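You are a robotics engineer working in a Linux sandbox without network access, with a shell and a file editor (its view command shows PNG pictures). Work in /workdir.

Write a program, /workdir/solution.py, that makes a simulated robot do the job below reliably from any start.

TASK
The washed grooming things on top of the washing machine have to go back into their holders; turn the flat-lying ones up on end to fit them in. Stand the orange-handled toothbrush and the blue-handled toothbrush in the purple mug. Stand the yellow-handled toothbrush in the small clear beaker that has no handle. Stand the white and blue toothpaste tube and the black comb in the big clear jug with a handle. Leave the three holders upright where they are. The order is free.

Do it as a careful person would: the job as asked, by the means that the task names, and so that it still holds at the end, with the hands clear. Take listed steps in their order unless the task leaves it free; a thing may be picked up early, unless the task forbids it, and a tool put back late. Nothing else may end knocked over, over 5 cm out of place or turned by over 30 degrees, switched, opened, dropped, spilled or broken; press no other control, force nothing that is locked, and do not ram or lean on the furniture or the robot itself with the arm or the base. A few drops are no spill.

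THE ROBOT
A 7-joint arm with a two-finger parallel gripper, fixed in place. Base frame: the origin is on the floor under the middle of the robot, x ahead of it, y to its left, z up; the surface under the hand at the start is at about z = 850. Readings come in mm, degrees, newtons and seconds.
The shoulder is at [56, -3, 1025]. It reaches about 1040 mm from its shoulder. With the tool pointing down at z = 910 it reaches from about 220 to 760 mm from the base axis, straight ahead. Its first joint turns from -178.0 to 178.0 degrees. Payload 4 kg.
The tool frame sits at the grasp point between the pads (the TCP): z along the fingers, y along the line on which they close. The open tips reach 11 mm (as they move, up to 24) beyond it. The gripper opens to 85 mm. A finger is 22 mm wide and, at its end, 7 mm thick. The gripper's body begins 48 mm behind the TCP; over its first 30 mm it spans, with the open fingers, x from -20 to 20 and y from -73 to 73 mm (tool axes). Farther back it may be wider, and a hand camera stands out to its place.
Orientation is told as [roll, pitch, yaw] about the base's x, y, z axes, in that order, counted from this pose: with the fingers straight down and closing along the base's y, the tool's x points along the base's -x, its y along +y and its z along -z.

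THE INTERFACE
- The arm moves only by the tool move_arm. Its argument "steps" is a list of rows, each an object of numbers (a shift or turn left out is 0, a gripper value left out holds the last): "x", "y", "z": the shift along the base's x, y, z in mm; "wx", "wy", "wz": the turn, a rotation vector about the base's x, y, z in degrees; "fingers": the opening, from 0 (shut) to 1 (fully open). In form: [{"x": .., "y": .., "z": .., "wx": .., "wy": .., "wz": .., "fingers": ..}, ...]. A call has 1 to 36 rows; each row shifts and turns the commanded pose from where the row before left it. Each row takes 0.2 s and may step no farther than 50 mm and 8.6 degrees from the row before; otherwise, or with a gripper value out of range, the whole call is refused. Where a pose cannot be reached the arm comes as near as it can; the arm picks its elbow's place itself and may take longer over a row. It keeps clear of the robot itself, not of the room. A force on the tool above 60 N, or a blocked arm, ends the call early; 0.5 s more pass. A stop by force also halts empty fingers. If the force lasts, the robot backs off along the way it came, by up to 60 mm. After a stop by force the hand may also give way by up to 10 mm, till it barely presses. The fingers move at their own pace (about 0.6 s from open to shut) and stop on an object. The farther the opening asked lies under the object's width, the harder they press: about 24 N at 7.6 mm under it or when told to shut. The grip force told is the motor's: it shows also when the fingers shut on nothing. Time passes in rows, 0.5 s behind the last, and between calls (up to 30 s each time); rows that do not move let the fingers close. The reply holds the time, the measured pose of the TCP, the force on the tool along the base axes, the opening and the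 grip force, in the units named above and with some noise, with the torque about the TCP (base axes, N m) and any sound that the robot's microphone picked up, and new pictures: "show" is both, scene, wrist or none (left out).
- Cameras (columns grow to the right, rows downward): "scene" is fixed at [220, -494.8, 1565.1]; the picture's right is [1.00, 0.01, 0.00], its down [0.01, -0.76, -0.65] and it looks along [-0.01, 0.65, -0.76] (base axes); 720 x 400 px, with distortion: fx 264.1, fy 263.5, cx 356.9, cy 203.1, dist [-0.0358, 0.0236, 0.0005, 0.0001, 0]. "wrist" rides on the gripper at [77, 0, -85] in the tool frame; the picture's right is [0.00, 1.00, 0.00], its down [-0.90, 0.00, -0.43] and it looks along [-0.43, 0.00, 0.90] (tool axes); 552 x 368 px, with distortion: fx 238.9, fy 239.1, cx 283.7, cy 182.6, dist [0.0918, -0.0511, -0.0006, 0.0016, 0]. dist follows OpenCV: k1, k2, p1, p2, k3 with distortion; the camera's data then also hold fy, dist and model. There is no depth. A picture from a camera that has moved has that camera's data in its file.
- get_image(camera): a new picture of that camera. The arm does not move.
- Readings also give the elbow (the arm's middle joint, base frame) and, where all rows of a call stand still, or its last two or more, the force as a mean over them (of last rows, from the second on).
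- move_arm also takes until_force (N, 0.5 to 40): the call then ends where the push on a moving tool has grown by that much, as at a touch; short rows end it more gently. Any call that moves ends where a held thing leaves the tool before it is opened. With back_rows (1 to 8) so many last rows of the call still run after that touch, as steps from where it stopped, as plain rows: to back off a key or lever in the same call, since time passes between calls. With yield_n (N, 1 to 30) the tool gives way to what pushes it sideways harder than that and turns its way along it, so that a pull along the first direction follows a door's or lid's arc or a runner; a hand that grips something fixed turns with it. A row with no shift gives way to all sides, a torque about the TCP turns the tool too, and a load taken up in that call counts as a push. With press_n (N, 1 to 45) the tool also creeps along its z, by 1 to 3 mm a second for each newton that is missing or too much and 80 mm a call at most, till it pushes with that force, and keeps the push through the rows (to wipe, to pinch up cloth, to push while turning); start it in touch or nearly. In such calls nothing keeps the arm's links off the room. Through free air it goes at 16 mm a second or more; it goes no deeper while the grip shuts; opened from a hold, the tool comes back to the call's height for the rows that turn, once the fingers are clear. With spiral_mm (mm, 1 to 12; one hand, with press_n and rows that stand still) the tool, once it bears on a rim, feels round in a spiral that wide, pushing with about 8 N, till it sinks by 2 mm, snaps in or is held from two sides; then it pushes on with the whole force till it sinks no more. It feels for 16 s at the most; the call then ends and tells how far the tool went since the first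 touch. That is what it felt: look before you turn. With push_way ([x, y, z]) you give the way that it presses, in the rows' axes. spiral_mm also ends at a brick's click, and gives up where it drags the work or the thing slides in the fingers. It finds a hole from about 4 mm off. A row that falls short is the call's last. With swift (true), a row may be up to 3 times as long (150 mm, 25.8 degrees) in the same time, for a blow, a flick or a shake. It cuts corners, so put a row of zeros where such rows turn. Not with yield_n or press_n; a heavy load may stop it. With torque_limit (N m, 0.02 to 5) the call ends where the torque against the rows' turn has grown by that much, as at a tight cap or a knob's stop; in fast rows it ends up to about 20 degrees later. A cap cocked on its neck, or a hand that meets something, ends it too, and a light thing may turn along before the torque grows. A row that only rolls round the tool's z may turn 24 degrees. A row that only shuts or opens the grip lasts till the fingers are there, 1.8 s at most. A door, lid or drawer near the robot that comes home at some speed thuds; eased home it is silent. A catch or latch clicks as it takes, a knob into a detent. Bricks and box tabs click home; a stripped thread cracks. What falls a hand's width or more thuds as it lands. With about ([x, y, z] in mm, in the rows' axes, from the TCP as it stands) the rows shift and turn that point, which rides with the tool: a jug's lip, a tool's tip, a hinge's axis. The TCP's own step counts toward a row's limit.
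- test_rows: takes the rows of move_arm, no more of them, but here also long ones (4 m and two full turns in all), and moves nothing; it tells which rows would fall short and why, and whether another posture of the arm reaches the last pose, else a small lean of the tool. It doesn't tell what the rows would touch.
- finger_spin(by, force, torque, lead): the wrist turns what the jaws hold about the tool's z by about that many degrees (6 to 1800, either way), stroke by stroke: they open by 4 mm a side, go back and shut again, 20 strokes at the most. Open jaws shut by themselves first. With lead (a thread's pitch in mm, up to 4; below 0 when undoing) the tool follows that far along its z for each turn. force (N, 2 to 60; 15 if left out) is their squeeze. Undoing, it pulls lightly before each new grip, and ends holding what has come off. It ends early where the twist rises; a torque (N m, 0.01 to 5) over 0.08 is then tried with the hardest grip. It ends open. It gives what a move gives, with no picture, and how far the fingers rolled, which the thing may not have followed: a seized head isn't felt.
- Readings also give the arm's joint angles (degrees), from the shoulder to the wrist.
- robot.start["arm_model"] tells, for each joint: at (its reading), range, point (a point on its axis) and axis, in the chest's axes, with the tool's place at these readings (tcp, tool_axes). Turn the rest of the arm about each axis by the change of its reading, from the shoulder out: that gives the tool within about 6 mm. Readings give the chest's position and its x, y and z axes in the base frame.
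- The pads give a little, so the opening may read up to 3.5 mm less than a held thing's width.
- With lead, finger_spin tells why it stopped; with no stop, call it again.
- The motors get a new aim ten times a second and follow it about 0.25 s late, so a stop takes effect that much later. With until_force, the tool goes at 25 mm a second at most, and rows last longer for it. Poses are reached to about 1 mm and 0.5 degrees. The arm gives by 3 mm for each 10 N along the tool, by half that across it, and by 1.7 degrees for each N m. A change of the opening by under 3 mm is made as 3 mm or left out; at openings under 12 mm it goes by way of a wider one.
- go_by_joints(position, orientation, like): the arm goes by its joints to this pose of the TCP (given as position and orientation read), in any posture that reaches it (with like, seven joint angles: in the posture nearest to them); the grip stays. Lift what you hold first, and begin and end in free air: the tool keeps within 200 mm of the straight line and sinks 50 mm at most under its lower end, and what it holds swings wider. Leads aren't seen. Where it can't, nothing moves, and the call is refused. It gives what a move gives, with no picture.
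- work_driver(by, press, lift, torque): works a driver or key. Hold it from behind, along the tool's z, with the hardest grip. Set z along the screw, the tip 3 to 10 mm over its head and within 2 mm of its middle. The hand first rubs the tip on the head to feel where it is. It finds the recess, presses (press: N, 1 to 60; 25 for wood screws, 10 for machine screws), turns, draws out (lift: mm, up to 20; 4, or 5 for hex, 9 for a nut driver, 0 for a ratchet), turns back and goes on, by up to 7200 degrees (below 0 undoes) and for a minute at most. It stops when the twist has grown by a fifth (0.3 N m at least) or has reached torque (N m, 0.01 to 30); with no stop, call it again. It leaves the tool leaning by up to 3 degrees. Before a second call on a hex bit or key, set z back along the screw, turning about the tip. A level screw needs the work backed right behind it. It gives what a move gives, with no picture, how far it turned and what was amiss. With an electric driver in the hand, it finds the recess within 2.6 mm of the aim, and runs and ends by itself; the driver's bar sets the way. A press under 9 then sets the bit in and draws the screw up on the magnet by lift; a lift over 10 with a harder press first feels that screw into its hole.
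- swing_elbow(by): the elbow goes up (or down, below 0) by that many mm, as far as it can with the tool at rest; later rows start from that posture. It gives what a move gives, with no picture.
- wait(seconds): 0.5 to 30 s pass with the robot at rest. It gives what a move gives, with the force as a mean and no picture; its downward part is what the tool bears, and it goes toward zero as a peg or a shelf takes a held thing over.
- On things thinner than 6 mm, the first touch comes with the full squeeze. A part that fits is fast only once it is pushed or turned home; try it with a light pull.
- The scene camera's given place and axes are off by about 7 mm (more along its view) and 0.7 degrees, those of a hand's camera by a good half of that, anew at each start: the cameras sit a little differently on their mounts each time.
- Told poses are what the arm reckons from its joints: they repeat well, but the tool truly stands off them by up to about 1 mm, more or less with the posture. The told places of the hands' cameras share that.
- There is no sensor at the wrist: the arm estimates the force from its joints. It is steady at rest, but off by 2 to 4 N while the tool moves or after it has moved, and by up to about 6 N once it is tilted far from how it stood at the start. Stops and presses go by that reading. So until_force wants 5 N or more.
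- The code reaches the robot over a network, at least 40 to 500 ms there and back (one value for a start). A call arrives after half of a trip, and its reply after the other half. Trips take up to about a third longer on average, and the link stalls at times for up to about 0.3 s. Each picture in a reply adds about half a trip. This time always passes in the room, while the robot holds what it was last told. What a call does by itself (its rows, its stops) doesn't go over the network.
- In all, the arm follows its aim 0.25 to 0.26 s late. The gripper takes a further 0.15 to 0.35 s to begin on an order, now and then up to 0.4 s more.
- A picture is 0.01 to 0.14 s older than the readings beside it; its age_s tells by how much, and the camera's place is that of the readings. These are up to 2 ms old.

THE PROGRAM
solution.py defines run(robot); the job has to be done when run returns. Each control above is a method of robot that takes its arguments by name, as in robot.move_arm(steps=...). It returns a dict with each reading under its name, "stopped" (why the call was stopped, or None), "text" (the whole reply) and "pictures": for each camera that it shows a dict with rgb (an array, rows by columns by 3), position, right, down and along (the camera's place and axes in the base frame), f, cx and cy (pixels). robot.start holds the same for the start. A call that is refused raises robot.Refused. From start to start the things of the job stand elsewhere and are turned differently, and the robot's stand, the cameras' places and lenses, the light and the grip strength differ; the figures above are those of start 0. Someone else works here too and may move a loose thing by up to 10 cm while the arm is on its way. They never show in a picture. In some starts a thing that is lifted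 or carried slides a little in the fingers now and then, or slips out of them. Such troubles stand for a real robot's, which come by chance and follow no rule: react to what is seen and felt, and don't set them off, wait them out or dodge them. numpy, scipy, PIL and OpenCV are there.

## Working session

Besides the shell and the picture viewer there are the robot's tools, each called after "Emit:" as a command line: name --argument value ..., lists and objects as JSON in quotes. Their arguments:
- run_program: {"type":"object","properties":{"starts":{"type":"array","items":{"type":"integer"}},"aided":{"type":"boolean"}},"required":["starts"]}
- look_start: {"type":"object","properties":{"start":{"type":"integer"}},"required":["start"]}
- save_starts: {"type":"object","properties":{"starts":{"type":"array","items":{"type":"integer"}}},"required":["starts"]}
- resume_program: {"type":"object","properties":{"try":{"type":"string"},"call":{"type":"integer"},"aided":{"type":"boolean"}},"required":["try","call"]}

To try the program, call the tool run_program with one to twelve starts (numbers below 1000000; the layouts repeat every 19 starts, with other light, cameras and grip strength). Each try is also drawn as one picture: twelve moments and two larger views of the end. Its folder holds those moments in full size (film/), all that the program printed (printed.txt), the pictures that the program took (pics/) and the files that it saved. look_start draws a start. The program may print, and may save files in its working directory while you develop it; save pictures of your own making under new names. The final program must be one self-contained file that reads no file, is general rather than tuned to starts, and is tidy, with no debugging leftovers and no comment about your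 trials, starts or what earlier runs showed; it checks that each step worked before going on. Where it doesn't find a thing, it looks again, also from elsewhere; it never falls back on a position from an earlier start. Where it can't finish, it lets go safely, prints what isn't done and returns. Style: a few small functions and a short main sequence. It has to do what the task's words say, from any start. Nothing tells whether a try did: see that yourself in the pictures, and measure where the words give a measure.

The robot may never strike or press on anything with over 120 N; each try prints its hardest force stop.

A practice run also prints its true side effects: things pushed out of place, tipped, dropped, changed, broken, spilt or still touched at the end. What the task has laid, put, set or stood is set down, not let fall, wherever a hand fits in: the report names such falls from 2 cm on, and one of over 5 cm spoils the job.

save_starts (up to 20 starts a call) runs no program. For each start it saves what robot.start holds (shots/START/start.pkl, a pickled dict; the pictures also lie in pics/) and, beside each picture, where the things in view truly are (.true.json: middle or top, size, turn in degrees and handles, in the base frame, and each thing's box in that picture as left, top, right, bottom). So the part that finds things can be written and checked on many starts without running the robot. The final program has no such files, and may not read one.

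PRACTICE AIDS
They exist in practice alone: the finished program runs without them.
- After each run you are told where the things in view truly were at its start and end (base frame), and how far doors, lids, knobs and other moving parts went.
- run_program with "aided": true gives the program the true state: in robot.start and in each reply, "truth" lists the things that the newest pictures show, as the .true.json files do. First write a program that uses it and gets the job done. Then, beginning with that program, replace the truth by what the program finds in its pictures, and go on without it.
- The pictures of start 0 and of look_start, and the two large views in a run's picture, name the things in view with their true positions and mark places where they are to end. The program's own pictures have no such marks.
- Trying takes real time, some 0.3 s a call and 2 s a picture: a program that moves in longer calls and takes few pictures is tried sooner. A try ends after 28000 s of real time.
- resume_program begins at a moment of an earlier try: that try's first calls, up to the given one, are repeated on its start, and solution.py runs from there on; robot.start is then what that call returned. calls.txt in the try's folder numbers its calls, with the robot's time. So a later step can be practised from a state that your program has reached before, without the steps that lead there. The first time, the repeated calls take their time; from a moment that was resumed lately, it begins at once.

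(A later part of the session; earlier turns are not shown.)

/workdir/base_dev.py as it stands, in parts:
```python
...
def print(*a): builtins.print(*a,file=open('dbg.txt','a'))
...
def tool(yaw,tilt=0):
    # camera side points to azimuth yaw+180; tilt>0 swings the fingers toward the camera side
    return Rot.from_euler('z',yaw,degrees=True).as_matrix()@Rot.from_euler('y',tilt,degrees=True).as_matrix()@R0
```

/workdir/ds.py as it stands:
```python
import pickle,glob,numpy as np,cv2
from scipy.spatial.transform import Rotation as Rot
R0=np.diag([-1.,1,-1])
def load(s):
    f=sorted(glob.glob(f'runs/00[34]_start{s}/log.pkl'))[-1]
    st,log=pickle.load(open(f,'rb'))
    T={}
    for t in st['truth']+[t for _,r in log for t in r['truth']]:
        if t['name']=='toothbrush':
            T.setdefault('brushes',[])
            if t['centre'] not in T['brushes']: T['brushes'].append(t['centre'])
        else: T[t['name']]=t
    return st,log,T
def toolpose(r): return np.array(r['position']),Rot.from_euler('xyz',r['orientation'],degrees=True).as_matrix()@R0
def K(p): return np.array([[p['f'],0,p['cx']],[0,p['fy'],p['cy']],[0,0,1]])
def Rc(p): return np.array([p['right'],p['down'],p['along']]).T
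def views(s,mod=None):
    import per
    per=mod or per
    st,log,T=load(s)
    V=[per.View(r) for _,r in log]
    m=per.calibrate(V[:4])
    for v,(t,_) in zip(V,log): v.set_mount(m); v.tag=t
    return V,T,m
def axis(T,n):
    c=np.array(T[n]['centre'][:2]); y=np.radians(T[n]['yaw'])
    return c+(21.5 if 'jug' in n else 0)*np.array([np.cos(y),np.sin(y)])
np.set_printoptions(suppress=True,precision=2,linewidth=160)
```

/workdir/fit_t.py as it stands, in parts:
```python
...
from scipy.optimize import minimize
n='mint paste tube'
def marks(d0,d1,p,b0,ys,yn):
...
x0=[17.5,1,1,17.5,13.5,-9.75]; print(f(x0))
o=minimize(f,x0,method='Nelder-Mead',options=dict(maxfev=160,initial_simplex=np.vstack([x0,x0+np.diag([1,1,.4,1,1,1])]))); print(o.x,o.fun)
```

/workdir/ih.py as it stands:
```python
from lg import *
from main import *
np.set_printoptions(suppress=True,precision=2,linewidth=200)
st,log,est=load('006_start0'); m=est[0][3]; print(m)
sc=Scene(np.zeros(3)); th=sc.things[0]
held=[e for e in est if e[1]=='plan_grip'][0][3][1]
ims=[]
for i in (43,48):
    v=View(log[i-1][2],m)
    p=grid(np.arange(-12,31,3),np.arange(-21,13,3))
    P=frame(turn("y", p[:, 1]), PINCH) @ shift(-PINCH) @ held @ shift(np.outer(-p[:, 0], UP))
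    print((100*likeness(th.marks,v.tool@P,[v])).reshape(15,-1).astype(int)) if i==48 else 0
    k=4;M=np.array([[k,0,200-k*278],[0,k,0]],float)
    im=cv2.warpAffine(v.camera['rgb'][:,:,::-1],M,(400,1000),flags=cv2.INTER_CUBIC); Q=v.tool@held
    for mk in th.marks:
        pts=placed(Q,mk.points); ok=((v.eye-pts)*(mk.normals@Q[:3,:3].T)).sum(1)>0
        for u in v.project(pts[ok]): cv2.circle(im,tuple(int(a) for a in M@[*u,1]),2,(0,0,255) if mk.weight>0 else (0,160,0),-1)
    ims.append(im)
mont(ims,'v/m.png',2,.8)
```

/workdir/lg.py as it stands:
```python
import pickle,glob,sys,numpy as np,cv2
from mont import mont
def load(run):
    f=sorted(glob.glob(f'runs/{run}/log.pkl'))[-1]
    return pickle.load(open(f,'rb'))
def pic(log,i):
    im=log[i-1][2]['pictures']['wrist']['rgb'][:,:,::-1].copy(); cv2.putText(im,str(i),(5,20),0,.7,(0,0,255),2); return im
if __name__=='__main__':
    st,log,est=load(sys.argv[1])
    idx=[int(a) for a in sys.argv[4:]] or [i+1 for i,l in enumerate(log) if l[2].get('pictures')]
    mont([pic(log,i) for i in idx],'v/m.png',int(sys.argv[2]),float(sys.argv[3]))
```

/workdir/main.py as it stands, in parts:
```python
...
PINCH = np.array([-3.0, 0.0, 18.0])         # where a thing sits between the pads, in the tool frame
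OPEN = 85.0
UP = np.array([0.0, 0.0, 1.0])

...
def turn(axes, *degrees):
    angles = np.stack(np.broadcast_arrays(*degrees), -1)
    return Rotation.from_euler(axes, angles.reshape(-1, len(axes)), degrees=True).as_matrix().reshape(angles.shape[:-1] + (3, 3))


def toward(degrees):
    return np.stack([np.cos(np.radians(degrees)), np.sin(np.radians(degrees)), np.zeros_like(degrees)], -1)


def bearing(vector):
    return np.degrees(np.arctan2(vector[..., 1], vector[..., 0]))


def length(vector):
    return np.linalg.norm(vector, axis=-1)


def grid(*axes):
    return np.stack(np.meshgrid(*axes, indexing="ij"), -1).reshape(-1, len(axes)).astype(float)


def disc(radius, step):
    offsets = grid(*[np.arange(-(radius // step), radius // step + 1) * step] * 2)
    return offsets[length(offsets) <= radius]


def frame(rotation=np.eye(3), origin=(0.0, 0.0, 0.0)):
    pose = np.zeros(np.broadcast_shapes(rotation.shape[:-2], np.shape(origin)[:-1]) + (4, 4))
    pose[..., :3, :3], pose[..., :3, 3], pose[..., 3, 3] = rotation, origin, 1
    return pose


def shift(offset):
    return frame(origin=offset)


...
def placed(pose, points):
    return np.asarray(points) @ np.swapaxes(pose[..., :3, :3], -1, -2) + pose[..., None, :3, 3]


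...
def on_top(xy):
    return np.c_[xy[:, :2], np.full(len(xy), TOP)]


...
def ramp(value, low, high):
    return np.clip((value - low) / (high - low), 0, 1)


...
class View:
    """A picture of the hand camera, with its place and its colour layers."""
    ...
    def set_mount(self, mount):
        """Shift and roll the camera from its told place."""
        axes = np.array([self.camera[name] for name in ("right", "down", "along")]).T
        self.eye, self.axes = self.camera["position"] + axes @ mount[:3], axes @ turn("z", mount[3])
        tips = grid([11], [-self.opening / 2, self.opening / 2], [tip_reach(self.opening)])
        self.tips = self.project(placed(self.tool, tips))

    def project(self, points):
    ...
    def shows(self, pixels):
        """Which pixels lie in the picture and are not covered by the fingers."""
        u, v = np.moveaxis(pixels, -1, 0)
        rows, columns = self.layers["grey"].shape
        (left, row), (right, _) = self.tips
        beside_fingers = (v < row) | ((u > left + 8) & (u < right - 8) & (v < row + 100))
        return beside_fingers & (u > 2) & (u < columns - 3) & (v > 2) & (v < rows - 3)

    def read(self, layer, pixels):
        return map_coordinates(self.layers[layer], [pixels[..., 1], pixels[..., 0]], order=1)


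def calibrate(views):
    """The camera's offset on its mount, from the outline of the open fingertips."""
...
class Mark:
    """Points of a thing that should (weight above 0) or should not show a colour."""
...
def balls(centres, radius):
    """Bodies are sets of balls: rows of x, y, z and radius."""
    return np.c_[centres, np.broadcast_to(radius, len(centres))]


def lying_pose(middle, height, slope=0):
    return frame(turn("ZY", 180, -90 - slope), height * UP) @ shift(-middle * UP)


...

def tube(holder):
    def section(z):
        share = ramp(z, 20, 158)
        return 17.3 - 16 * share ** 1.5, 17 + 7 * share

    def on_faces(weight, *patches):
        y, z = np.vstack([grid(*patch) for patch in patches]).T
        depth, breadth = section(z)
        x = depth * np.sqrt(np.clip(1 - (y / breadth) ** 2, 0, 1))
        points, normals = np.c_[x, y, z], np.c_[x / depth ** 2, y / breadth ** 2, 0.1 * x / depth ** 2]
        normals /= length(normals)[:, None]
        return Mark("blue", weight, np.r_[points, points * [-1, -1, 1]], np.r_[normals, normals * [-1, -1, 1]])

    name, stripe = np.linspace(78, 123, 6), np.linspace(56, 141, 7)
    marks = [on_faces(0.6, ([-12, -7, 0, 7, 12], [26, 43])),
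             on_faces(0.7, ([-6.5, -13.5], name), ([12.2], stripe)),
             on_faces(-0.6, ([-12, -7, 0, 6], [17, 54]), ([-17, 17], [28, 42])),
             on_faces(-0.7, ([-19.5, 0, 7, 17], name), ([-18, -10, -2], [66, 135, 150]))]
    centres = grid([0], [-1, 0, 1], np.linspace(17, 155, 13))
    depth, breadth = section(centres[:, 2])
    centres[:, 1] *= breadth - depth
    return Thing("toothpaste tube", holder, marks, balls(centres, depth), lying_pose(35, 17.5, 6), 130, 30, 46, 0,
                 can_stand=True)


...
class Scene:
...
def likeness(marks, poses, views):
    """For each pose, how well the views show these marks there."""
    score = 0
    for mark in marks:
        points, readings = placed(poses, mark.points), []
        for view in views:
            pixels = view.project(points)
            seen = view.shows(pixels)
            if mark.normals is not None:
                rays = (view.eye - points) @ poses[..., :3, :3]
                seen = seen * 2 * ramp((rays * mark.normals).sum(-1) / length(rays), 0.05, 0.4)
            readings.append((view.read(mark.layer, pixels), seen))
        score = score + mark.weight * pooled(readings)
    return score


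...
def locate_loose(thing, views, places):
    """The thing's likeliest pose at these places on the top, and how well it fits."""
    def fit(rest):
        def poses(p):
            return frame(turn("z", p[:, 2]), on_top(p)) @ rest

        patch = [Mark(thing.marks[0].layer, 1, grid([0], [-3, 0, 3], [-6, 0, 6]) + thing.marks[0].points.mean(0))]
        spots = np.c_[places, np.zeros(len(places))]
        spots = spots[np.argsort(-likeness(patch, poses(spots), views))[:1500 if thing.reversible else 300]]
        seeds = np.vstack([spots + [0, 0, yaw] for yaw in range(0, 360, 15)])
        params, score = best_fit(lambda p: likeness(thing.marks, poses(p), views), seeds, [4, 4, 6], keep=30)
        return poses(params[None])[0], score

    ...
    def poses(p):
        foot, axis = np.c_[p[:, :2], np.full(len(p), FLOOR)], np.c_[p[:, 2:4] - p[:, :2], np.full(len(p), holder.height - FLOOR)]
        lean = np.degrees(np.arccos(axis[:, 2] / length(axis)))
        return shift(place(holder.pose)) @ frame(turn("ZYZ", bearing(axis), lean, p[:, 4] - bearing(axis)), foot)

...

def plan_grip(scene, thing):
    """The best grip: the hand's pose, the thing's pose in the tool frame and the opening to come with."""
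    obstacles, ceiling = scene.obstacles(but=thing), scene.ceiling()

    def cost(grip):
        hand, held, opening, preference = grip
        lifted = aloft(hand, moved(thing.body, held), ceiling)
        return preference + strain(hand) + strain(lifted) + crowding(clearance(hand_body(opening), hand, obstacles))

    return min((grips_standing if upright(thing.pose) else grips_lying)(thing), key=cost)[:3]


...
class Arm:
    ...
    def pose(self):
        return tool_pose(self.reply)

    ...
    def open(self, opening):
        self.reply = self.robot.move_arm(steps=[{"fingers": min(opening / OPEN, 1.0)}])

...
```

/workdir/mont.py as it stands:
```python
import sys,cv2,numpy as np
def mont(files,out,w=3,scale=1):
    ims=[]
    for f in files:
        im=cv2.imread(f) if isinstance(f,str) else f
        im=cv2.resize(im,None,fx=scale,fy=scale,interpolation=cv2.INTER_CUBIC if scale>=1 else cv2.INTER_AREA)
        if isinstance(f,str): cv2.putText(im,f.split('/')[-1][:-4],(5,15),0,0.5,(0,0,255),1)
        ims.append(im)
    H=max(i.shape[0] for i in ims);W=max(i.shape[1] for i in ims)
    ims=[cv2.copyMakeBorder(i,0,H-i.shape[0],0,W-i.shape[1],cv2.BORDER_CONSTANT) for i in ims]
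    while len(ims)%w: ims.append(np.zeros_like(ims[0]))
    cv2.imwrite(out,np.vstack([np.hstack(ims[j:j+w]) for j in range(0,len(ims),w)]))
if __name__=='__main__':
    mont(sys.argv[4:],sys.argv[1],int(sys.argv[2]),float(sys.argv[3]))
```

View /workdir/v/m.png

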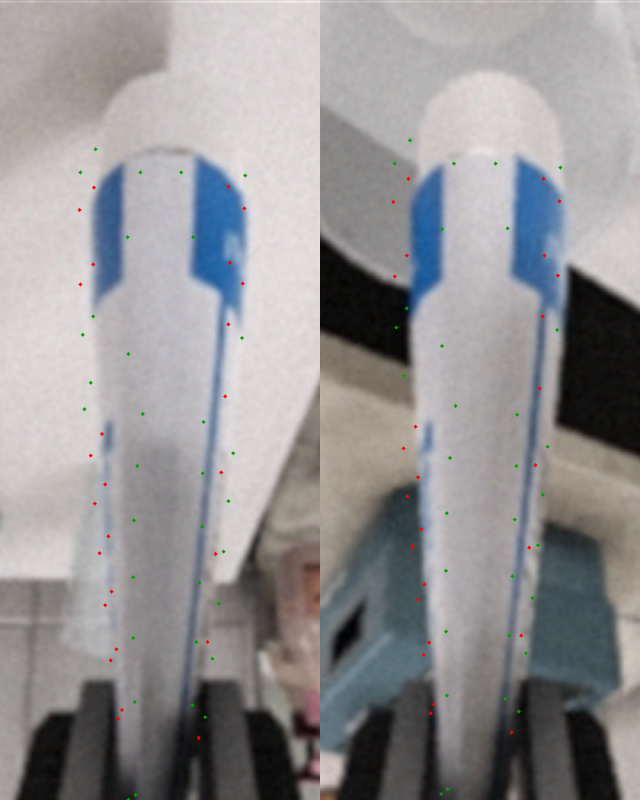

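```bash
cd /workdir && cat > unroll.py <<'E'
import ds,lg
from main import *
from mont import mont
from scipy.optimize import minimize
np.set_printoptions(suppress=True,precision=2,linewidth=200)
n='mint paste tube'; D=[]
for s in range(19):
    st,log,T=ds.load(s); V=[View(r,np.zeros(4)) for _,r in log]; m=calibrate(V[:4])
    for v,(t,_) in zip(V,log):
        if t==n: v.set_mount(m); D.append([v,frame(turn('z',T[n]['yaw']-90),[*ds.axis(T,n),850])])
st,log,est=lg.load('006_start0'); held=[e for e in est if e[1]=='plan_grip'][0][3][1]
for i in (43,45,48):
    v=View(log[i-1][2],est[0][3]); D.append([v,v.tool@held])
A,Z=np.arange(-90,90,3.),np.arange(8,158,2.)
def surf(x):
    d0,p,b0,b1,q=x; a,z=grid(A,Z).T; t=ramp(z,20,158); d=1+(d0-1)*(1-t**p); b=b0+(b1-b0)*t
    c,s=np.cos(np.radians(a)),np.sin(np.radians(a))
    P=np.c_[d*c**(1+q*t),b*s,z]; N=np.c_[c/d,s/b,0.1*c/d]; N/=length(N)[:,None]
    return np.r_[P,P*[-1,-1,1]],np.r_[N,N*[-1,-1,1]]
def tex(v,pose,P,N):
    pts=placed(pose,P); px=v.project(pts); r=(v.eye-pts)@pose[:3,:3]; w=ramp((r*N).sum(-1)/length(r),0.15,0.7)*v.shows(px)
    return v.read('blue',px).reshape(2,-1),w.reshape(2,-1)
def mean(x):
    P,N=surf(x); R=[tex(v,p,P,N) for v,p in D]; val=np.vstack([r[0] for r in R]); w=np.vstack([r[1] for r in R])
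    return (val*w).sum(0)/(w.sum(0)+1e-6),val,w
def cost(x):
    M,val,w=mean(x); return (w*(val-M)**2).sum()/(w*(val-(val*w).sum()/w.sum())**2).sum()
x=np.array([16,1.2,17,24,0.])
for it in range(3):
    M,_,_=mean(x); P,N=surf(x)
    for d in D:
        v=d[0]; best=None
        for o in grid(*[np.array([-1.2,-.5,0,.5,1.2])]*2):
            p=shift(v.axes[:,:2]@o)@d[1]; val,w=tex(v,p,P,N); c=(w*(val-M)**2).sum()/(w.sum()+1e-6)
            if best is None or c<best[0]: best=(c,p)
        d[1]=best[1]
    o=minimize(cost,x,method='Nelder-Mead',options=dict(maxfev=120,initial_simplex=np.vstack([x,x+np.diag([1,.2,1,1,.2])]))); x=o.x; print(x,o.fun)
M,_,_=mean(x); im=(255-255*M.reshape(len(A),len(Z)).T[::-1]).astype(np.uint8)
im=cv2.cvtColor(cv2.resize(im,None,fx=12,fy=10,interpolation=cv2.INTER_CUBIC),cv2.COLOR_GRAY2BGR)
for a in range(-75,90,15): cv2.putText(im,str(a),(int((a+91.5)*4)-10,15),0,.45,(0,0,255)); cv2.line(im,(int((a+91.5)*4),18),(int((a+91.5)*4),750),(200,200,255))
for z in range(10,158,10): cv2.putText(im,str(z),(2,int((157-z)*5)),0,.45,(0,0,255)); cv2.line(im,(0,int((157-z)*5)),(720,int((157-z)*5)),(200,200,255))
cv2.imwrite('v/m.png',im)
E
python3 unroll.py
```

```text
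[15.02  1.77 16.93 38.36  3.62] 0.10173698670197258
[15.01  1.82 16.5  39.67  3.69] 0.0946133595891808
[15.04  1.87 16.39 40.19  3.8 ] 0.09386552386202607
```

View /workdir/v/m.png

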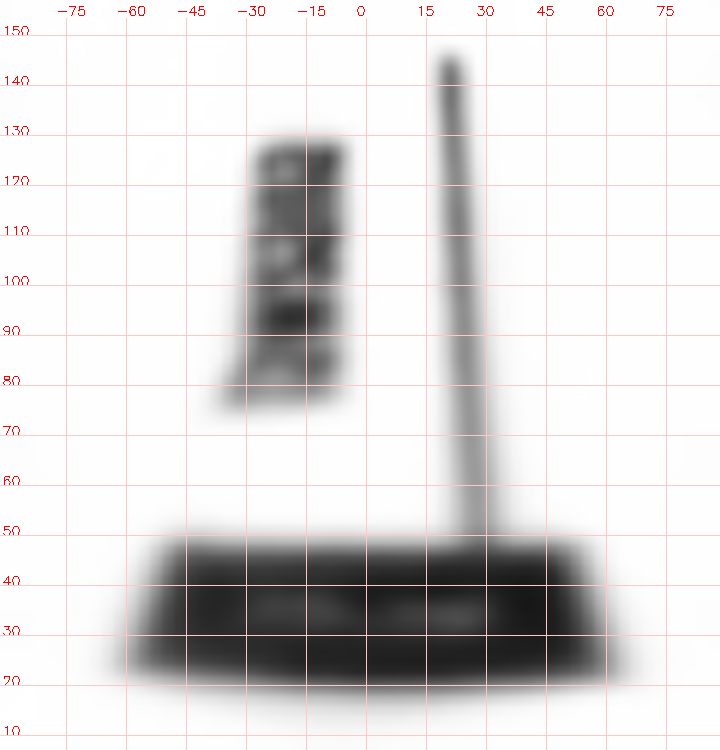

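```bash
cd /workdir && python3 - <<'E'
s=open('main.py').read()
a=s.index("def tube(holder):"); b=s.index("    centres = grid([0], [-1, 0, 1]")
s=s[:a]+'''def tube(holder):
    def section(z):
        share = ramp(z, 20, 158)
        return 15 - 14 * share ** 1.55, 17 + 7 * share

    def on_faces(weight, *patches):
        angle, z = np.vstack([grid(*patch) for patch in patches]).T
        (x, y, _), (depth, breadth) = toward(angle).T, section(z)
        points, normals = np.c_[x * depth, y * breadth, z], np.c_[x * breadth, y * depth, 0.1 * x * breadth]
        normals /= length(normals)[:, None]
        return Mark("blue", weight, np.r_[points, points * [-1, -1, 1]], np.r_[normals, normals * [-1, -1, 1]])

    band, name, stripe = [-52, -35, -12, 12, 35, 52], np.linspace(80, 124, 6), np.linspace(56, 141, 7)
    marks = [on_faces(0.6, (band, [24.5, 44.5])), on_faces(-0.6, (band, [15, 53]), ([-70, 70], [26, 43])),
             on_faces(0.7, ([-38, -16], name), ([35.3], stripe)),
             on_faces(-0.7, ([-58, 3, 20, 52], name), ([-38, -16, 10], [69, 135, 150]))]
'''+s[b:]
s=s.replace("balls(centres, depth), lying_pose(35, 17.5, 6)","balls(centres, depth + 1), lying_pose(35, 15, 5)")
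s=s.replace('''        patch = [Mark(thing.marks[0].layer, 1, grid([0], [-3, 0, 3], [-6, 0, 6]) + thing.marks[0].points.mean(0))]
        spots = np.c_[places, np.zeros(len(places))]
        spots = spots[np.argsort(-likeness(patch, poses(spots), views))[:1500 if thing.reversible else 300]]
''','''        middle, layer = placed(rest, thing.marks[0].points).mean(0), thing.marks[0].layer
        blob = [Mark(layer, 1, middle + grid([-3, 0, 3], [-3, 0, 3], [0])),
                Mark(layer, -1.5, middle + 45 * toward(np.arange(0, 360, 30)))]
        spots = np.c_[places, np.zeros(len(places))]
        spots = spots[np.argsort(-likeness(blob, shift(on_top(places)), views))[:600]]
''')
s=s.replace('''                seen = seen * 2 * ramp((rays * mark.normals).sum(-1) / length(rays), 0.05, 0.4)
''','''                square_on = ramp((rays * mark.normals).sum(-1) / length(rays), 0.05, 0.5)
                seen = seen * square_on / (square_on.mean(-1, keepdims=True) + BETA)
''').replace("OPEN = 85.0","OPEN = 85.0\nBETA = 0.1")
open('main.py','w').write(s)
E
cat > evt.py <<'E'
import ds,sys,main
from main import *
wrap=lambda a,p=360:(a+p/2)%p-p/2
th=tube(None);n='mint paste tube'; th.lying=np.eye(4); th.can_stand=False
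for s in range(int(sys.argv[1]),int(sys.argv[2])):
    st,log,T=ds.load(s); V=[View(r,np.zeros(4)) for _,r in log]; m=calibrate(V[:4]); [v.set_mount(m) for v in V]
    C=[v for v,(t,_) in zip(V,log) if t==n]; near=toward(8. if s==0 else 42.)*620; out=f'{s:2d} '; c=ds.axis(T,n)
    for main.BETA in (0.02,0.15):
      for vs,p in ((V[:4],near[:2]+disc(430,4)),(C[1:],c+[7,-9]+disc(110,4)),(C,c+[7,-9]+disc(110,4))):
        P,sc=locate_loose(th,vs,p); out+=f"({np.hypot(*(P[:2,3]-c)):4.1f} {wrap(bearing(P[:3,1])-T[n]['yaw'],180):3.0f} {sc:.2f})"
      out+='  |  '
    print(out,flush=True)
E
(OMP_NUM_THREADS=1 python3 evt.py 0 10 > a.txt & OMP_NUM_THREADS=1 python3 evt.py 10 19 > b.txt; wait); cat a.txt b.txt; python3 ih.py
```

```text
 0 ( 4.3  -1 0.36)( 0.8  -2 0.37)( 0.6   0 0.24)  |  ( 4.5  -1 0.35)( 0.7  -2 0.34)( 0.4   1 0.26)  |  
 1 ( 2.5  -3 0.68)( 1.1  -7 0.72)( 1.0  -4 0.78)  |  ( 2.5  -3 0.66)( 1.1  -7 0.69)( 1.0  -4 0.75)  |  
 2 ( 2.3  -3 0.68)( 1.2  -3 0.33)( 0.3  -1 0.36)  |  ( 2.3  -3 0.67)( 1.2  -3 0.29)( 0.6  -2 0.34)  |  
 3 ( 1.1  -1 0.59)( 1.1   1 0.63)( 0.7  -3 0.58)  |  ( 1.1  -1 0.57)( 1.1   1 0.58)( 0.7  -3 0.56)  |  
 4 ( 2.9  -2 0.61)( 1.1  -1 0.54)( 1.1  -1 0.50)  |  ( 2.9  -2 0.60)( 1.1  -1 0.50)( 1.1  -1 0.48)  |  
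 5 ( 2.2  -1 0.44)( 1.4  -1 0.70)( 0.5   1 0.63)  |  ( 2.2  -1 0.43)( 1.4  -1 0.66)( 0.5   3 0.61)  |  
 6 ( 4.6   0 0.51)( 2.1  -3 0.60)( 2.0  -2 0.51)  |  ( 4.6   0 0.50)( 2.1  -3 0.57)( 2.0  -2 0.50)  |  
 7 (362.3  55 0.28)( 0.4  -2 0.51)( 0.7  -3 0.36)  |  (362.1  54 0.26)( 0.4  -2 0.47)( 0.7  -3 0.38)  |  
 8 ( 3.3  -4 0.51)( 1.6   0 0.34)( 1.3  -0 0.44)  |  ( 3.3  -4 0.49)( 1.5   1 0.31)( 1.3  -0 0.42)  |  
 9 ( 1.7  -2 0.57)( 1.7   2 0.28)( 1.5   1 0.26)  |  ( 1.3  -3 0.58)( 1.7   2 0.24)( 1.1  -1 0.25)  |  
10 ( 2.5  -3 0.55)( 0.6   1 0.51)( 0.5   1 0.47)  |  ( 2.9  -4 0.54)( 0.6   1 0.47)( 0.5   1 0.45)  |  
11 ( 2.3  -4 0.62)( 0.7   0 0.36)( 0.4  -1 0.36)  |  ( 2.3  -4 0.61)( 1.1   1 0.33)( 0.4  -1 0.34)  |  
12 ( 2.9  -1 0.47)( 1.1  -4 0.76)( 1.4  -1 0.77)  |  ( 2.9  -1 0.45)( 1.1  -4 0.72)( 1.4  -1 0.75)  |  
13 ( 1.6   1 0.54)( 1.0  -5 0.73)( 1.4  -2 0.75)  |  ( 1.6   1 0.53)( 1.0  -5 0.69)( 1.5  -1 0.73)  |  
14 ( 2.3   1 0.57)( 0.9   2 0.32)( 0.9   1 0.43)  |  ( 2.3   1 0.56)( 0.9   2 0.29)( 0.6   2 0.42)  |  
15 ( 1.5  -4 0.64)( 1.5  -6 0.35)( 1.0   0 0.41)  |  ( 1.5  -4 0.63)( 1.5  -6 0.31)( 1.0   0 0.39)  |  
16 (422.1  63 0.26)( 2.3  -1 0.48)( 2.5   3 0.30)  |  (421.6  63 0.24)( 2.6   2 0.43)( 3.0   4 0.32)  |  
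17 ( 2.8  -2 0.38)( 1.4  -2 0.52)( 1.1   2 0.37)  |  ( 2.8  -2 0.37)( 1.4  -1 0.48)( 1.2   1 0.38)  |  
18 ( 2.2  -2 0.65)( 1.4  -2 0.66)( 1.4  -1 0.65)  |  ( 2.2  -2 0.63)( 1.4  -2 0.62)( 1.4  -2 0.63)  |  
[ 4.15 -1.33  0.09  0.42]
[[ 5  5 -2  0 12 12 10 14 21 22 20 12]
 [ 7  7 -1 11 16 16 16 26 33 29 17 12]
 [ 9  4  2 16 18 17 25 40 34 20 13  8]
 [ 9  0 11 17 17 20 39 40 24 13  8  7]
 [ 7  0 16 18 20 34 47 32 16 12 13 12]
 [ 3  4 16 18 26 42 39 19 14 16 15 12]
 [ 0 10 15 18 32 42 25 15 17 16 13  2]
 [-2 11 13 24 34 34 17 17 16 11  2 -2]
 [-1  9 13 29 32 24 16 14 10  1 -5 -2]
 [ 2  9 19 27 29 18 13 11  1 -6  0  8]
 [ 5  8 25 22 28 15 12  4 -5  0  7  9]
 [ 5 11 24 22 24 13  9 -1 -1  4  7  5]
 [ 6 17 21 27 17 11  4 -2  2  5  1  1]
 [ 6 21 18 29 14 11  0  0  5  0  1  1]
 [ 9 21 20 26 12  9 -3  2  0  0  4  4]]
```

```bash
cd /workdir && wc -l main.py devwrap.py && sed -n 1,380p main.py
```

```text
  816 main.py
   38 devwrap.py
  854 total
"""Stand the toothbrushes, the toothpaste tube and the comb in their holders on the washing machine.

Everything is found with the hand camera, by fitting simple models to its pictures.
Lengths are in mm and angles in degrees. Poses are 4 x 4 matrices, or stacks of them.
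"""
from dataclasses import dataclass

import cv2
import numpy as np
from scipy.ndimage import distance_transform_edt, map_coordinates
from scipy.optimize import least_squares
from scipy.spatial.transform import Rotation

TOP = 850.0                                 # height of the washing machine's top
FLOOR = 7.0                                 # thickness of a holder's bottom
SHOULDER = np.array([58.0, 0.0, 1025.0])
UPPER_ARM, FOREARM, HAND = 421.0, 314.0, 310.0
CAMERA = np.array([77.0, 0.0, -85.0])       # in the tool frame
PINCH = np.array([-3.0, 0.0, 18.0])         # where a thing sits between the pads, in the tool frame
OPEN = 85.0
BETA = 0.1
UP = np.array([0.0, 0.0, 1.0])


class Setback(Exception):
    """A step did not work out."""


# ---------------------------------------------------------------- geometry

def turn(axes, *degrees):
    angles = np.stack(np.broadcast_arrays(*degrees), -1)
    return Rotation.from_euler(axes, angles.reshape(-1, len(axes)), degrees=True).as_matrix().reshape(angles.shape[:-1] + (3, 3))


def toward(degrees):
    return np.stack([np.cos(np.radians(degrees)), np.sin(np.radians(degrees)), np.zeros_like(degrees)], -1)


def bearing(vector):
    return np.degrees(np.arctan2(vector[..., 1], vector[..., 0]))


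def length(vector):
    return np.linalg.norm(vector, axis=-1)


def grid(*axes):
    return np.stack(np.meshgrid(*axes, indexing="ij"), -1).reshape(-1, len(axes)).astype(float)


def disc(radius, step):
    offsets = grid(*[np.arange(-(radius // step), radius // step + 1) * step] * 2)
    return offsets[length(offsets) <= radius]


def frame(rotation=np.eye(3), origin=(0.0, 0.0, 0.0)):
    pose = np.zeros(np.broadcast_shapes(rotation.shape[:-2], np.shape(origin)[:-1]) + (4, 4))
    pose[..., :3, :3], pose[..., :3, 3], pose[..., 3, 3] = rotation, origin, 1
    return pose


def shift(offset):
    return frame(origin=offset)


def place(pose):
    return pose[..., :3, 3]


def placed(pose, points):
    return np.asarray(points) @ np.swapaxes(pose[..., :3, :3], -1, -2) + pose[..., None, :3, 3]


def raised(pose, height):
    return shift(np.multiply.outer(height, UP)) @ pose


def on_top(xy):
    return np.c_[xy[:, :2], np.full(len(xy), TOP)]


def close(a, b, mm, degrees):
    angle = np.degrees(Rotation.from_matrix(a[:3, :3] @ b[:3, :3].T).magnitude())
    return length(place(a) - place(b)) < mm and angle < degrees


def facing(yaw, tilt):
    """The hand's axes. The camera is on the side away from the yaw; a tilt below 0 swings it under the hand."""
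    return turn("ZY", yaw, np.add(tilt, 180))


def stance(pose):
    """Place, yaw and tilt of a hand pose. The yaw is counted so that the last joint never passes its stop."""
    azimuth = bearing(place(pose))
    yaw = azimuth - (azimuth + 90 - bearing(pose[..., :3, 1])) % 360
    tilt = np.degrees(np.arctan2(pose[..., 2, 0], -pose[..., 2, 2]))
    return np.concatenate([place(pose), np.stack([yaw, tilt], -1)], -1)


def best_fit(score, seeds, steps, keep=12):
    """The parameters with the best score, and that score: the best seeds are refined in ever smaller steps."""
    values = np.concatenate([score(part) for part in np.array_split(seeds, len(seeds) // 2000 + 1)])
    best = seeds[np.argsort(-values)[:keep]]
    moves = grid(*[[0, -step, step] for step in steps])
    for scale in 0.7 ** np.arange(7):
        tries = best[:, None] + moves * scale
        values = score(tries.reshape(-1, len(steps))).reshape(len(best), -1)
        best = tries[np.arange(len(best)), values.argmax(1)]
    return best[values.max(1).argmax()], values.max()


# ---------------------------------------------------------------- pictures

def ramp(value, low, high):
    return np.clip((value - low) / (high - low), 0, 1)


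def tool_pose(reply):
    return frame(turn("xyz", *reply["orientation"]) @ facing(0, 0), reply["position"])


def tip_reach(opening):
    """How far the fingertips stand beyond the TCP."""
    return np.interp(opening, [0, 30, 45, 65, 85], [24, 23.7, 22, 18, 11])


def colour_layers(rgb):
    """How well each pixel fits each colour, from 0 to 1, after balancing on the white top."""
    rgb = rgb.astype(np.float32) + 1
    grey = rgb.mean(2)
    white = (np.ptp(rgb, axis=2) < 0.3 * grey) & (grey >= np.percentile(grey, 70))
    rgb = cv2.GaussianBlur(rgb / np.median(rgb[white], axis=0), (0, 0), 0.8)
    grey = rgb.mean(2)
    r, g, b = np.moveaxis(rgb / (rgb.max(2, keepdims=True) + 0.1), 2, 0)
    return {"grey": grey,
            "light": ramp(grey, 0.65, 1.15),
            "black": ramp(rgb.max(2), 0.8, 0.3),
            "orange": ramp(np.minimum(r - g, 0.7 * (r - b)), 0.08, 0.45),
            "yellow": ramp(g - b - np.abs(r - g), 0.05, 0.55),
            "blue": ramp(b - r, 0.05, 0.55),
            "purple": ramp(np.minimum(r, b) - g, 0.03, 0.2)}


class View:
    """A picture of the hand camera, with its place and its colour layers."""

    def __init__(self, reply, mount):
        self.camera, self.tool, self.opening = reply["pictures"]["wrist"], tool_pose(reply), reply["width"]
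        self.layers = colour_layers(self.camera["rgb"])
        self.set_mount(mount)

    def set_mount(self, mount):
        """Shift and roll the camera from its told place."""
        axes = np.array([self.camera[name] for name in ("right", "down", "along")]).T
        self.eye, self.axes = self.camera["position"] + axes @ mount[:3], axes @ turn("z", mount[3])
        tips = grid([11], [-self.opening / 2, self.opening / 2], [tip_reach(self.opening)])
        self.tips = self.project(placed(self.tool, tips))

    def project(self, points):
        x, y, z = np.moveaxis((points - self.eye) @ self.axes, -1, 0)
        x, y = np.clip(x / np.maximum(z, 1), -1.4, 1.4), np.clip(y / np.maximum(z, 1), -1, 1)
        k1, k2, p1, p2 = self.camera["dist"][:4]
        r2 = x * x + y * y
        gain = 1 + k1 * r2 + k2 * r2 * r2
        u = x * gain + 2 * p1 * x * y + p2 * (r2 + 2 * x * x)
        v = y * gain + 2 * p2 * x * y + p1 * (r2 + 2 * y * y)
        return np.stack([u * self.camera["f"] + self.camera["cx"], v * self.camera["fy"] + self.camera["cy"]], -1)

    def shows(self, pixels):
        """Which pixels lie in the picture and are not covered by the fingers."""
        u, v = np.moveaxis(pixels, -1, 0)
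        rows, columns = self.layers["grey"].shape
        (left, row), (right, _) = self.tips
        beside_fingers = (v < row) | ((u > left + 8) & (u < right - 8) & (v < row + 100))
        return beside_fingers & (u > 2) & (u < columns - 3) & (v > 2) & (v < rows - 3)

    def read(self, layer, pixels):
        return map_coordinates(self.layers[layer], [pixels[..., 1], pixels[..., 0]], order=1)


def calibrate(views):
    """The camera's offset on its mount, from the outline of the open fingertips."""
    view, y = views[0], views[0].opening / 2
    grey = np.max([v.camera["rgb"] for v in views], 0).mean(2)
    grey = cv2.resize(grey, None, fx=3, fy=3, interpolation=cv2.INTER_CUBIC)
    dark = grey < 0.55 * np.percentile(grey[len(grey) // 2:], 70)
    gap = (distance_transform_edt(~dark) - distance_transform_edt(dark) + dark - 0.5) / 3
    edges = [([7, y + 1.5, 11], [7, y + 5, 11]), ([0, y, 11], [-8, y, 11]), ([-12, y, 0], [-12, y, -22])]
    outline = np.vstack([np.linspace(a, b, 6) * [1, side, 1] for a, b in edges for side in (1, -1)])

    def misfit(mount):
        view.set_mount(mount)
        return map_coordinates(gap, view.project(placed(view.tool, outline)).T[::-1] * 3 + 1, order=1)

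    limit = np.array([18, 18, 18, 2])
    fits = [least_squares(misfit, seed, bounds=(-limit, limit), loss="soft_l1", f_scale=0.5)
            for seed in grid([-4, 4], [-4, 4], [-4, 4], [0])]
    return min(fits, key=lambda fit: fit.cost).x


# ---------------------------------------------------------------- models

@dataclass
class Mark:
    """Points of a thing that should (weight above 0) or should not show a colour."""
    layer: str
    weight: float
    points: np.ndarray
    normals: np.ndarray = None


@dataclass(eq=False)
class Holder:
    """A cup with the radii of its base and rim. Its frame stands on the top, with x toward any handle."""
    name: str
    base: float
    rim: float
    height: float
    purple: bool = False
    handle: np.ndarray = None
    pose: np.ndarray = None

    @property
    def body(self):
        rings = [(self.rim, self.height - 2), ((self.rim + self.base) / 2, self.height / 2), (self.base, FLOOR)]
        wall = np.vstack([(radius - 1) * toward(np.arange(0, 360, 10)) + z * UP for radius, z in rings])
        return np.vstack([balls(wall, 2)] + ([] if self.handle is None else [balls(self.handle, 8)]))


@dataclass(eq=False)
class Thing:
    """A grooming thing. Its frame has the origin at its foot, z along it and y across its broad side."""
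    name: str
    holder: Holder
    marks: list
    body: np.ndarray
    lying: np.ndarray       # its pose when it lies on the origin, with its foot toward -x
    grip_at: float          # how far from its foot it is taken when it lies
    grip_tilt: float
    width: float
    lean: float             # how it should lean when it is let go
    reversible: bool = False
    can_stand: bool = False
    pose: np.ndarray = None
    stowed: bool = False


def balls(centres, radius):
    """Bodies are sets of balls: rows of x, y, z and radius."""
    return np.c_[centres, np.broadcast_to(radius, len(centres))]


def lying_pose(middle, height, slope=0):
    return frame(turn("ZY", 180, -90 - slope), height * UP) @ shift(-middle * UP)


def brush(colour, holder):
    handle, neck = np.linspace(12, 88, 8), np.linspace(106, 140, 5)
    marks = [Mark(colour, 0.7, grid([0], [-2, 2], handle)), Mark(colour, -0.7, grid([0], [-9, 9], handle)),
             Mark(colour, 0.3, grid([0], [0], [3, 6, 93, 96])), Mark(colour, -0.3, grid([0], [0], [-5, -2, 100, 103])),
             Mark("light", 0.3, grid([0], [0], neck)), Mark("light", -0.3, grid([0], [-8, 8], neck)),
             Mark("blue", 0.5, grid([0], [-8, 0, 8], [162, 171, 180]))]
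    axis = grid([0], [0], np.linspace(5, 177, 22))
    body = balls(axis, np.interp(axis[:, 2], [100, 145, 165], [5.5, 4, 10]))
    return Thing(f"{colour} toothbrush", holder, marks, body, lying_pose(50, 6), 112, 30, 10, 15)


def comb(holder):
    along, across = np.linspace(8, 152, 14), [-12, -4, 4, 12]
    marks = [Mark("black", 0.3, grid([0], [-6, 6], along)), Mark("black", -0.3, grid([0], [-24, 24], along)),
             Mark("black", 0.4, grid([0], [-14, 14], along)), Mark("black", -0.4, grid([0], [-18, 18], along)),
             Mark("black", 0.3, grid([0], across, [2, 5, 155, 158])),
             Mark("black", -0.3, grid([0], across, [-5, -2, 162, 165]))]
    body = balls(grid([0], [-13, 0, 13], np.linspace(3, 157, 16)), 3)
    return Thing("comb", holder, marks, body, lying_pose(80, 2.5), 140, 40, 32, 6, reversible=True)


def tube(holder):
    def section(z):
        share = ramp(z, 20, 158)
        return 15 - 14 * share ** 1.55, 17 + 7 * share

    def on_faces(weight, *patches):
        angle, z = np.vstack([grid(*patch) for patch in patches]).T
        (x, y, _), (depth, breadth) = toward(angle).T, section(z)
        points, normals = np.c_[x * depth, y * breadth, z], np.c_[x * breadth, y * depth, 0.1 * x * breadth]
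        normals /= length(normals)[:, None]
        return Mark("blue", weight, np.r_[points, points * [-1, -1, 1]], np.r_[normals, normals * [-1, -1, 1]])

    band, name, stripe = [-52, -35, -12, 12, 35, 52], np.linspace(80, 124, 6), np.linspace(56, 141, 7)
    marks = [on_faces(0.6, (band, [24.5, 44.5])), on_faces(-0.6, (band, [15, 53]), ([-70, 70], [26, 43])),
             on_faces(0.7, ([-38, -16], name), ([35.3], stripe)),
             on_faces(-0.7, ([-58, 3, 20, 52], name), ([-38, -16, 10], [69, 135, 150]))]
    centres = grid([0], [-1, 0, 1], np.linspace(17, 155, 13))
    depth, breadth = section(centres[:, 2])
    centres[:, 1] *= breadth - depth
    return Thing("toothpaste tube", holder, marks, balls(centres, depth + 1), lying_pose(35, 15, 5), 130, 30, 46, 0,
                 can_stand=True)


def hand_body(opening):
    y, tip = opening / 2, tip_reach(opening)
    finger = np.array([[6, y + 3, tip - 5, 5], [-6, y + 3, tip - 5, 5], [6, y + 4, tip - 15, 6], [-6, y + 4, tip - 15, 6],
                       [0, y + 6, tip - 28, 12], [0, y + 16, tip - 46, 16], [0, 0.6 * y + 12, -45, 21],
                       [0, 0.5 * y + 36, -52, 18], [0, 0.25 * y + 46, -75, 19], [0, 18, -90, 32], [55, 25, -148, 27]])
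    middle = [[83, 0, -98, 22], [55, 0, -110, 22], [-42, 0, -110, 24], [0, 0, -120, 44], [0, 0, -170, 48], [0, 0, -220, 48]]
    return np.vstack([finger, finger * [1, -1, 1, 1], middle])


def moved(body, pose):
    return balls(placed(pose, body[:, :3]), body[:, 3])


class Scene:
    """The holders and the things, as far as they have been found."""

    def __init__(self, middle):
        handle = np.array([[54, 0, 116], [64, 0, 113], [75, 0, 109], [84, 0, 100], [87, 0, 88],
                           [87, 0, 76], [86, 0, 64], [80, 0, 52], [68, 0, 45], [55, 0, 41]])
        mug = Holder("mug", 30, 37, 88, purple=True)
        jug = Holder("jug", 40, 46.5, 125, handle=handle)
        beaker = Holder("beaker", 26.5, 32.5, 85)
        self.holders = [mug, jug, beaker]
        self.things = [tube(jug), comb(jug), brush("blue", mug), brush("orange", mug), brush("yellow", beaker)]
        self.middle = middle

    def found(self):
        return [item for item in self.holders + self.things if item.pose is not None]

    def obstacles(self, but=None):
        return np.vstack([np.zeros((0, 4))] + [moved(item.body, item.pose) for item in self.found() if item is not but])

    def ceiling(self):
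        """The height above which the hand and its load are clear of everything."""
        return max((self.obstacles() @ [0, 0, 1, 1]).max(initial=0), TOP + 125) + 25


# ---------------------------------------------------------------- finding

def pooled(readings):
    """The mean of (values, seen) pairs over the views; it falls where little is seen."""
    total = sum((values * seen).sum(-1) for values, seen in readings)
    count = sum(seen.sum(-1) for _, seen in readings)
    return total / (count + 0.25 * readings[0][1].shape[-1])


def likeness(marks, poses, views):
    """For each pose, how well the views show these marks there."""
    score = 0
    for mark in marks:
        points, readings = placed(poses, mark.points), []
        for view in views:
            pixels = view.project(points)
            seen = view.shows(pixels)
            if mark.normals is not None:
                rays = (view.eye - points) @ poses[..., :3, :3]
                square_on = ramp((rays * mark.normals).sum(-1) / length(rays), 0.05, 0.5)
                seen = seen * square_on / (square_on.mean(-1, keepdims=True) + BETA)
            readings.append((view.read(mark.layer, pixels), seen))
        score = score + mark.weight * pooled(readings)
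    return score


def line_reading(view, points, tangents, bright=False):
    """Along a curve in space: how clearly the view shows an edge, or a bright line, on it."""
    pixels = view.project(points)
    along = view.project(points + tangents) - pixels
    along *= 2.2 / (length(along)[..., None] + 1e-6)
    left, right = (view.read("grey", pixels + along[..., ::-1] * side) for side in ([1, -1], [-1, 1]))
    step = np.abs(left - right)
    if bright:
        value = (view.read("grey", pixels) - (left + right) / 2) / (0.012 + 0.3 * step)
    else:
        value = (step - np.abs(view.read("grey", pixels + along) - view.read("grey", pixels - along))) / (0.04 + 0.7 * step)
    return np.tanh(value), view.shows(pixels)


def holder_likeness(holder, places, views):
    """For each place on the top, how well the views show the holder's rim, sides, foot and colour there."""
```

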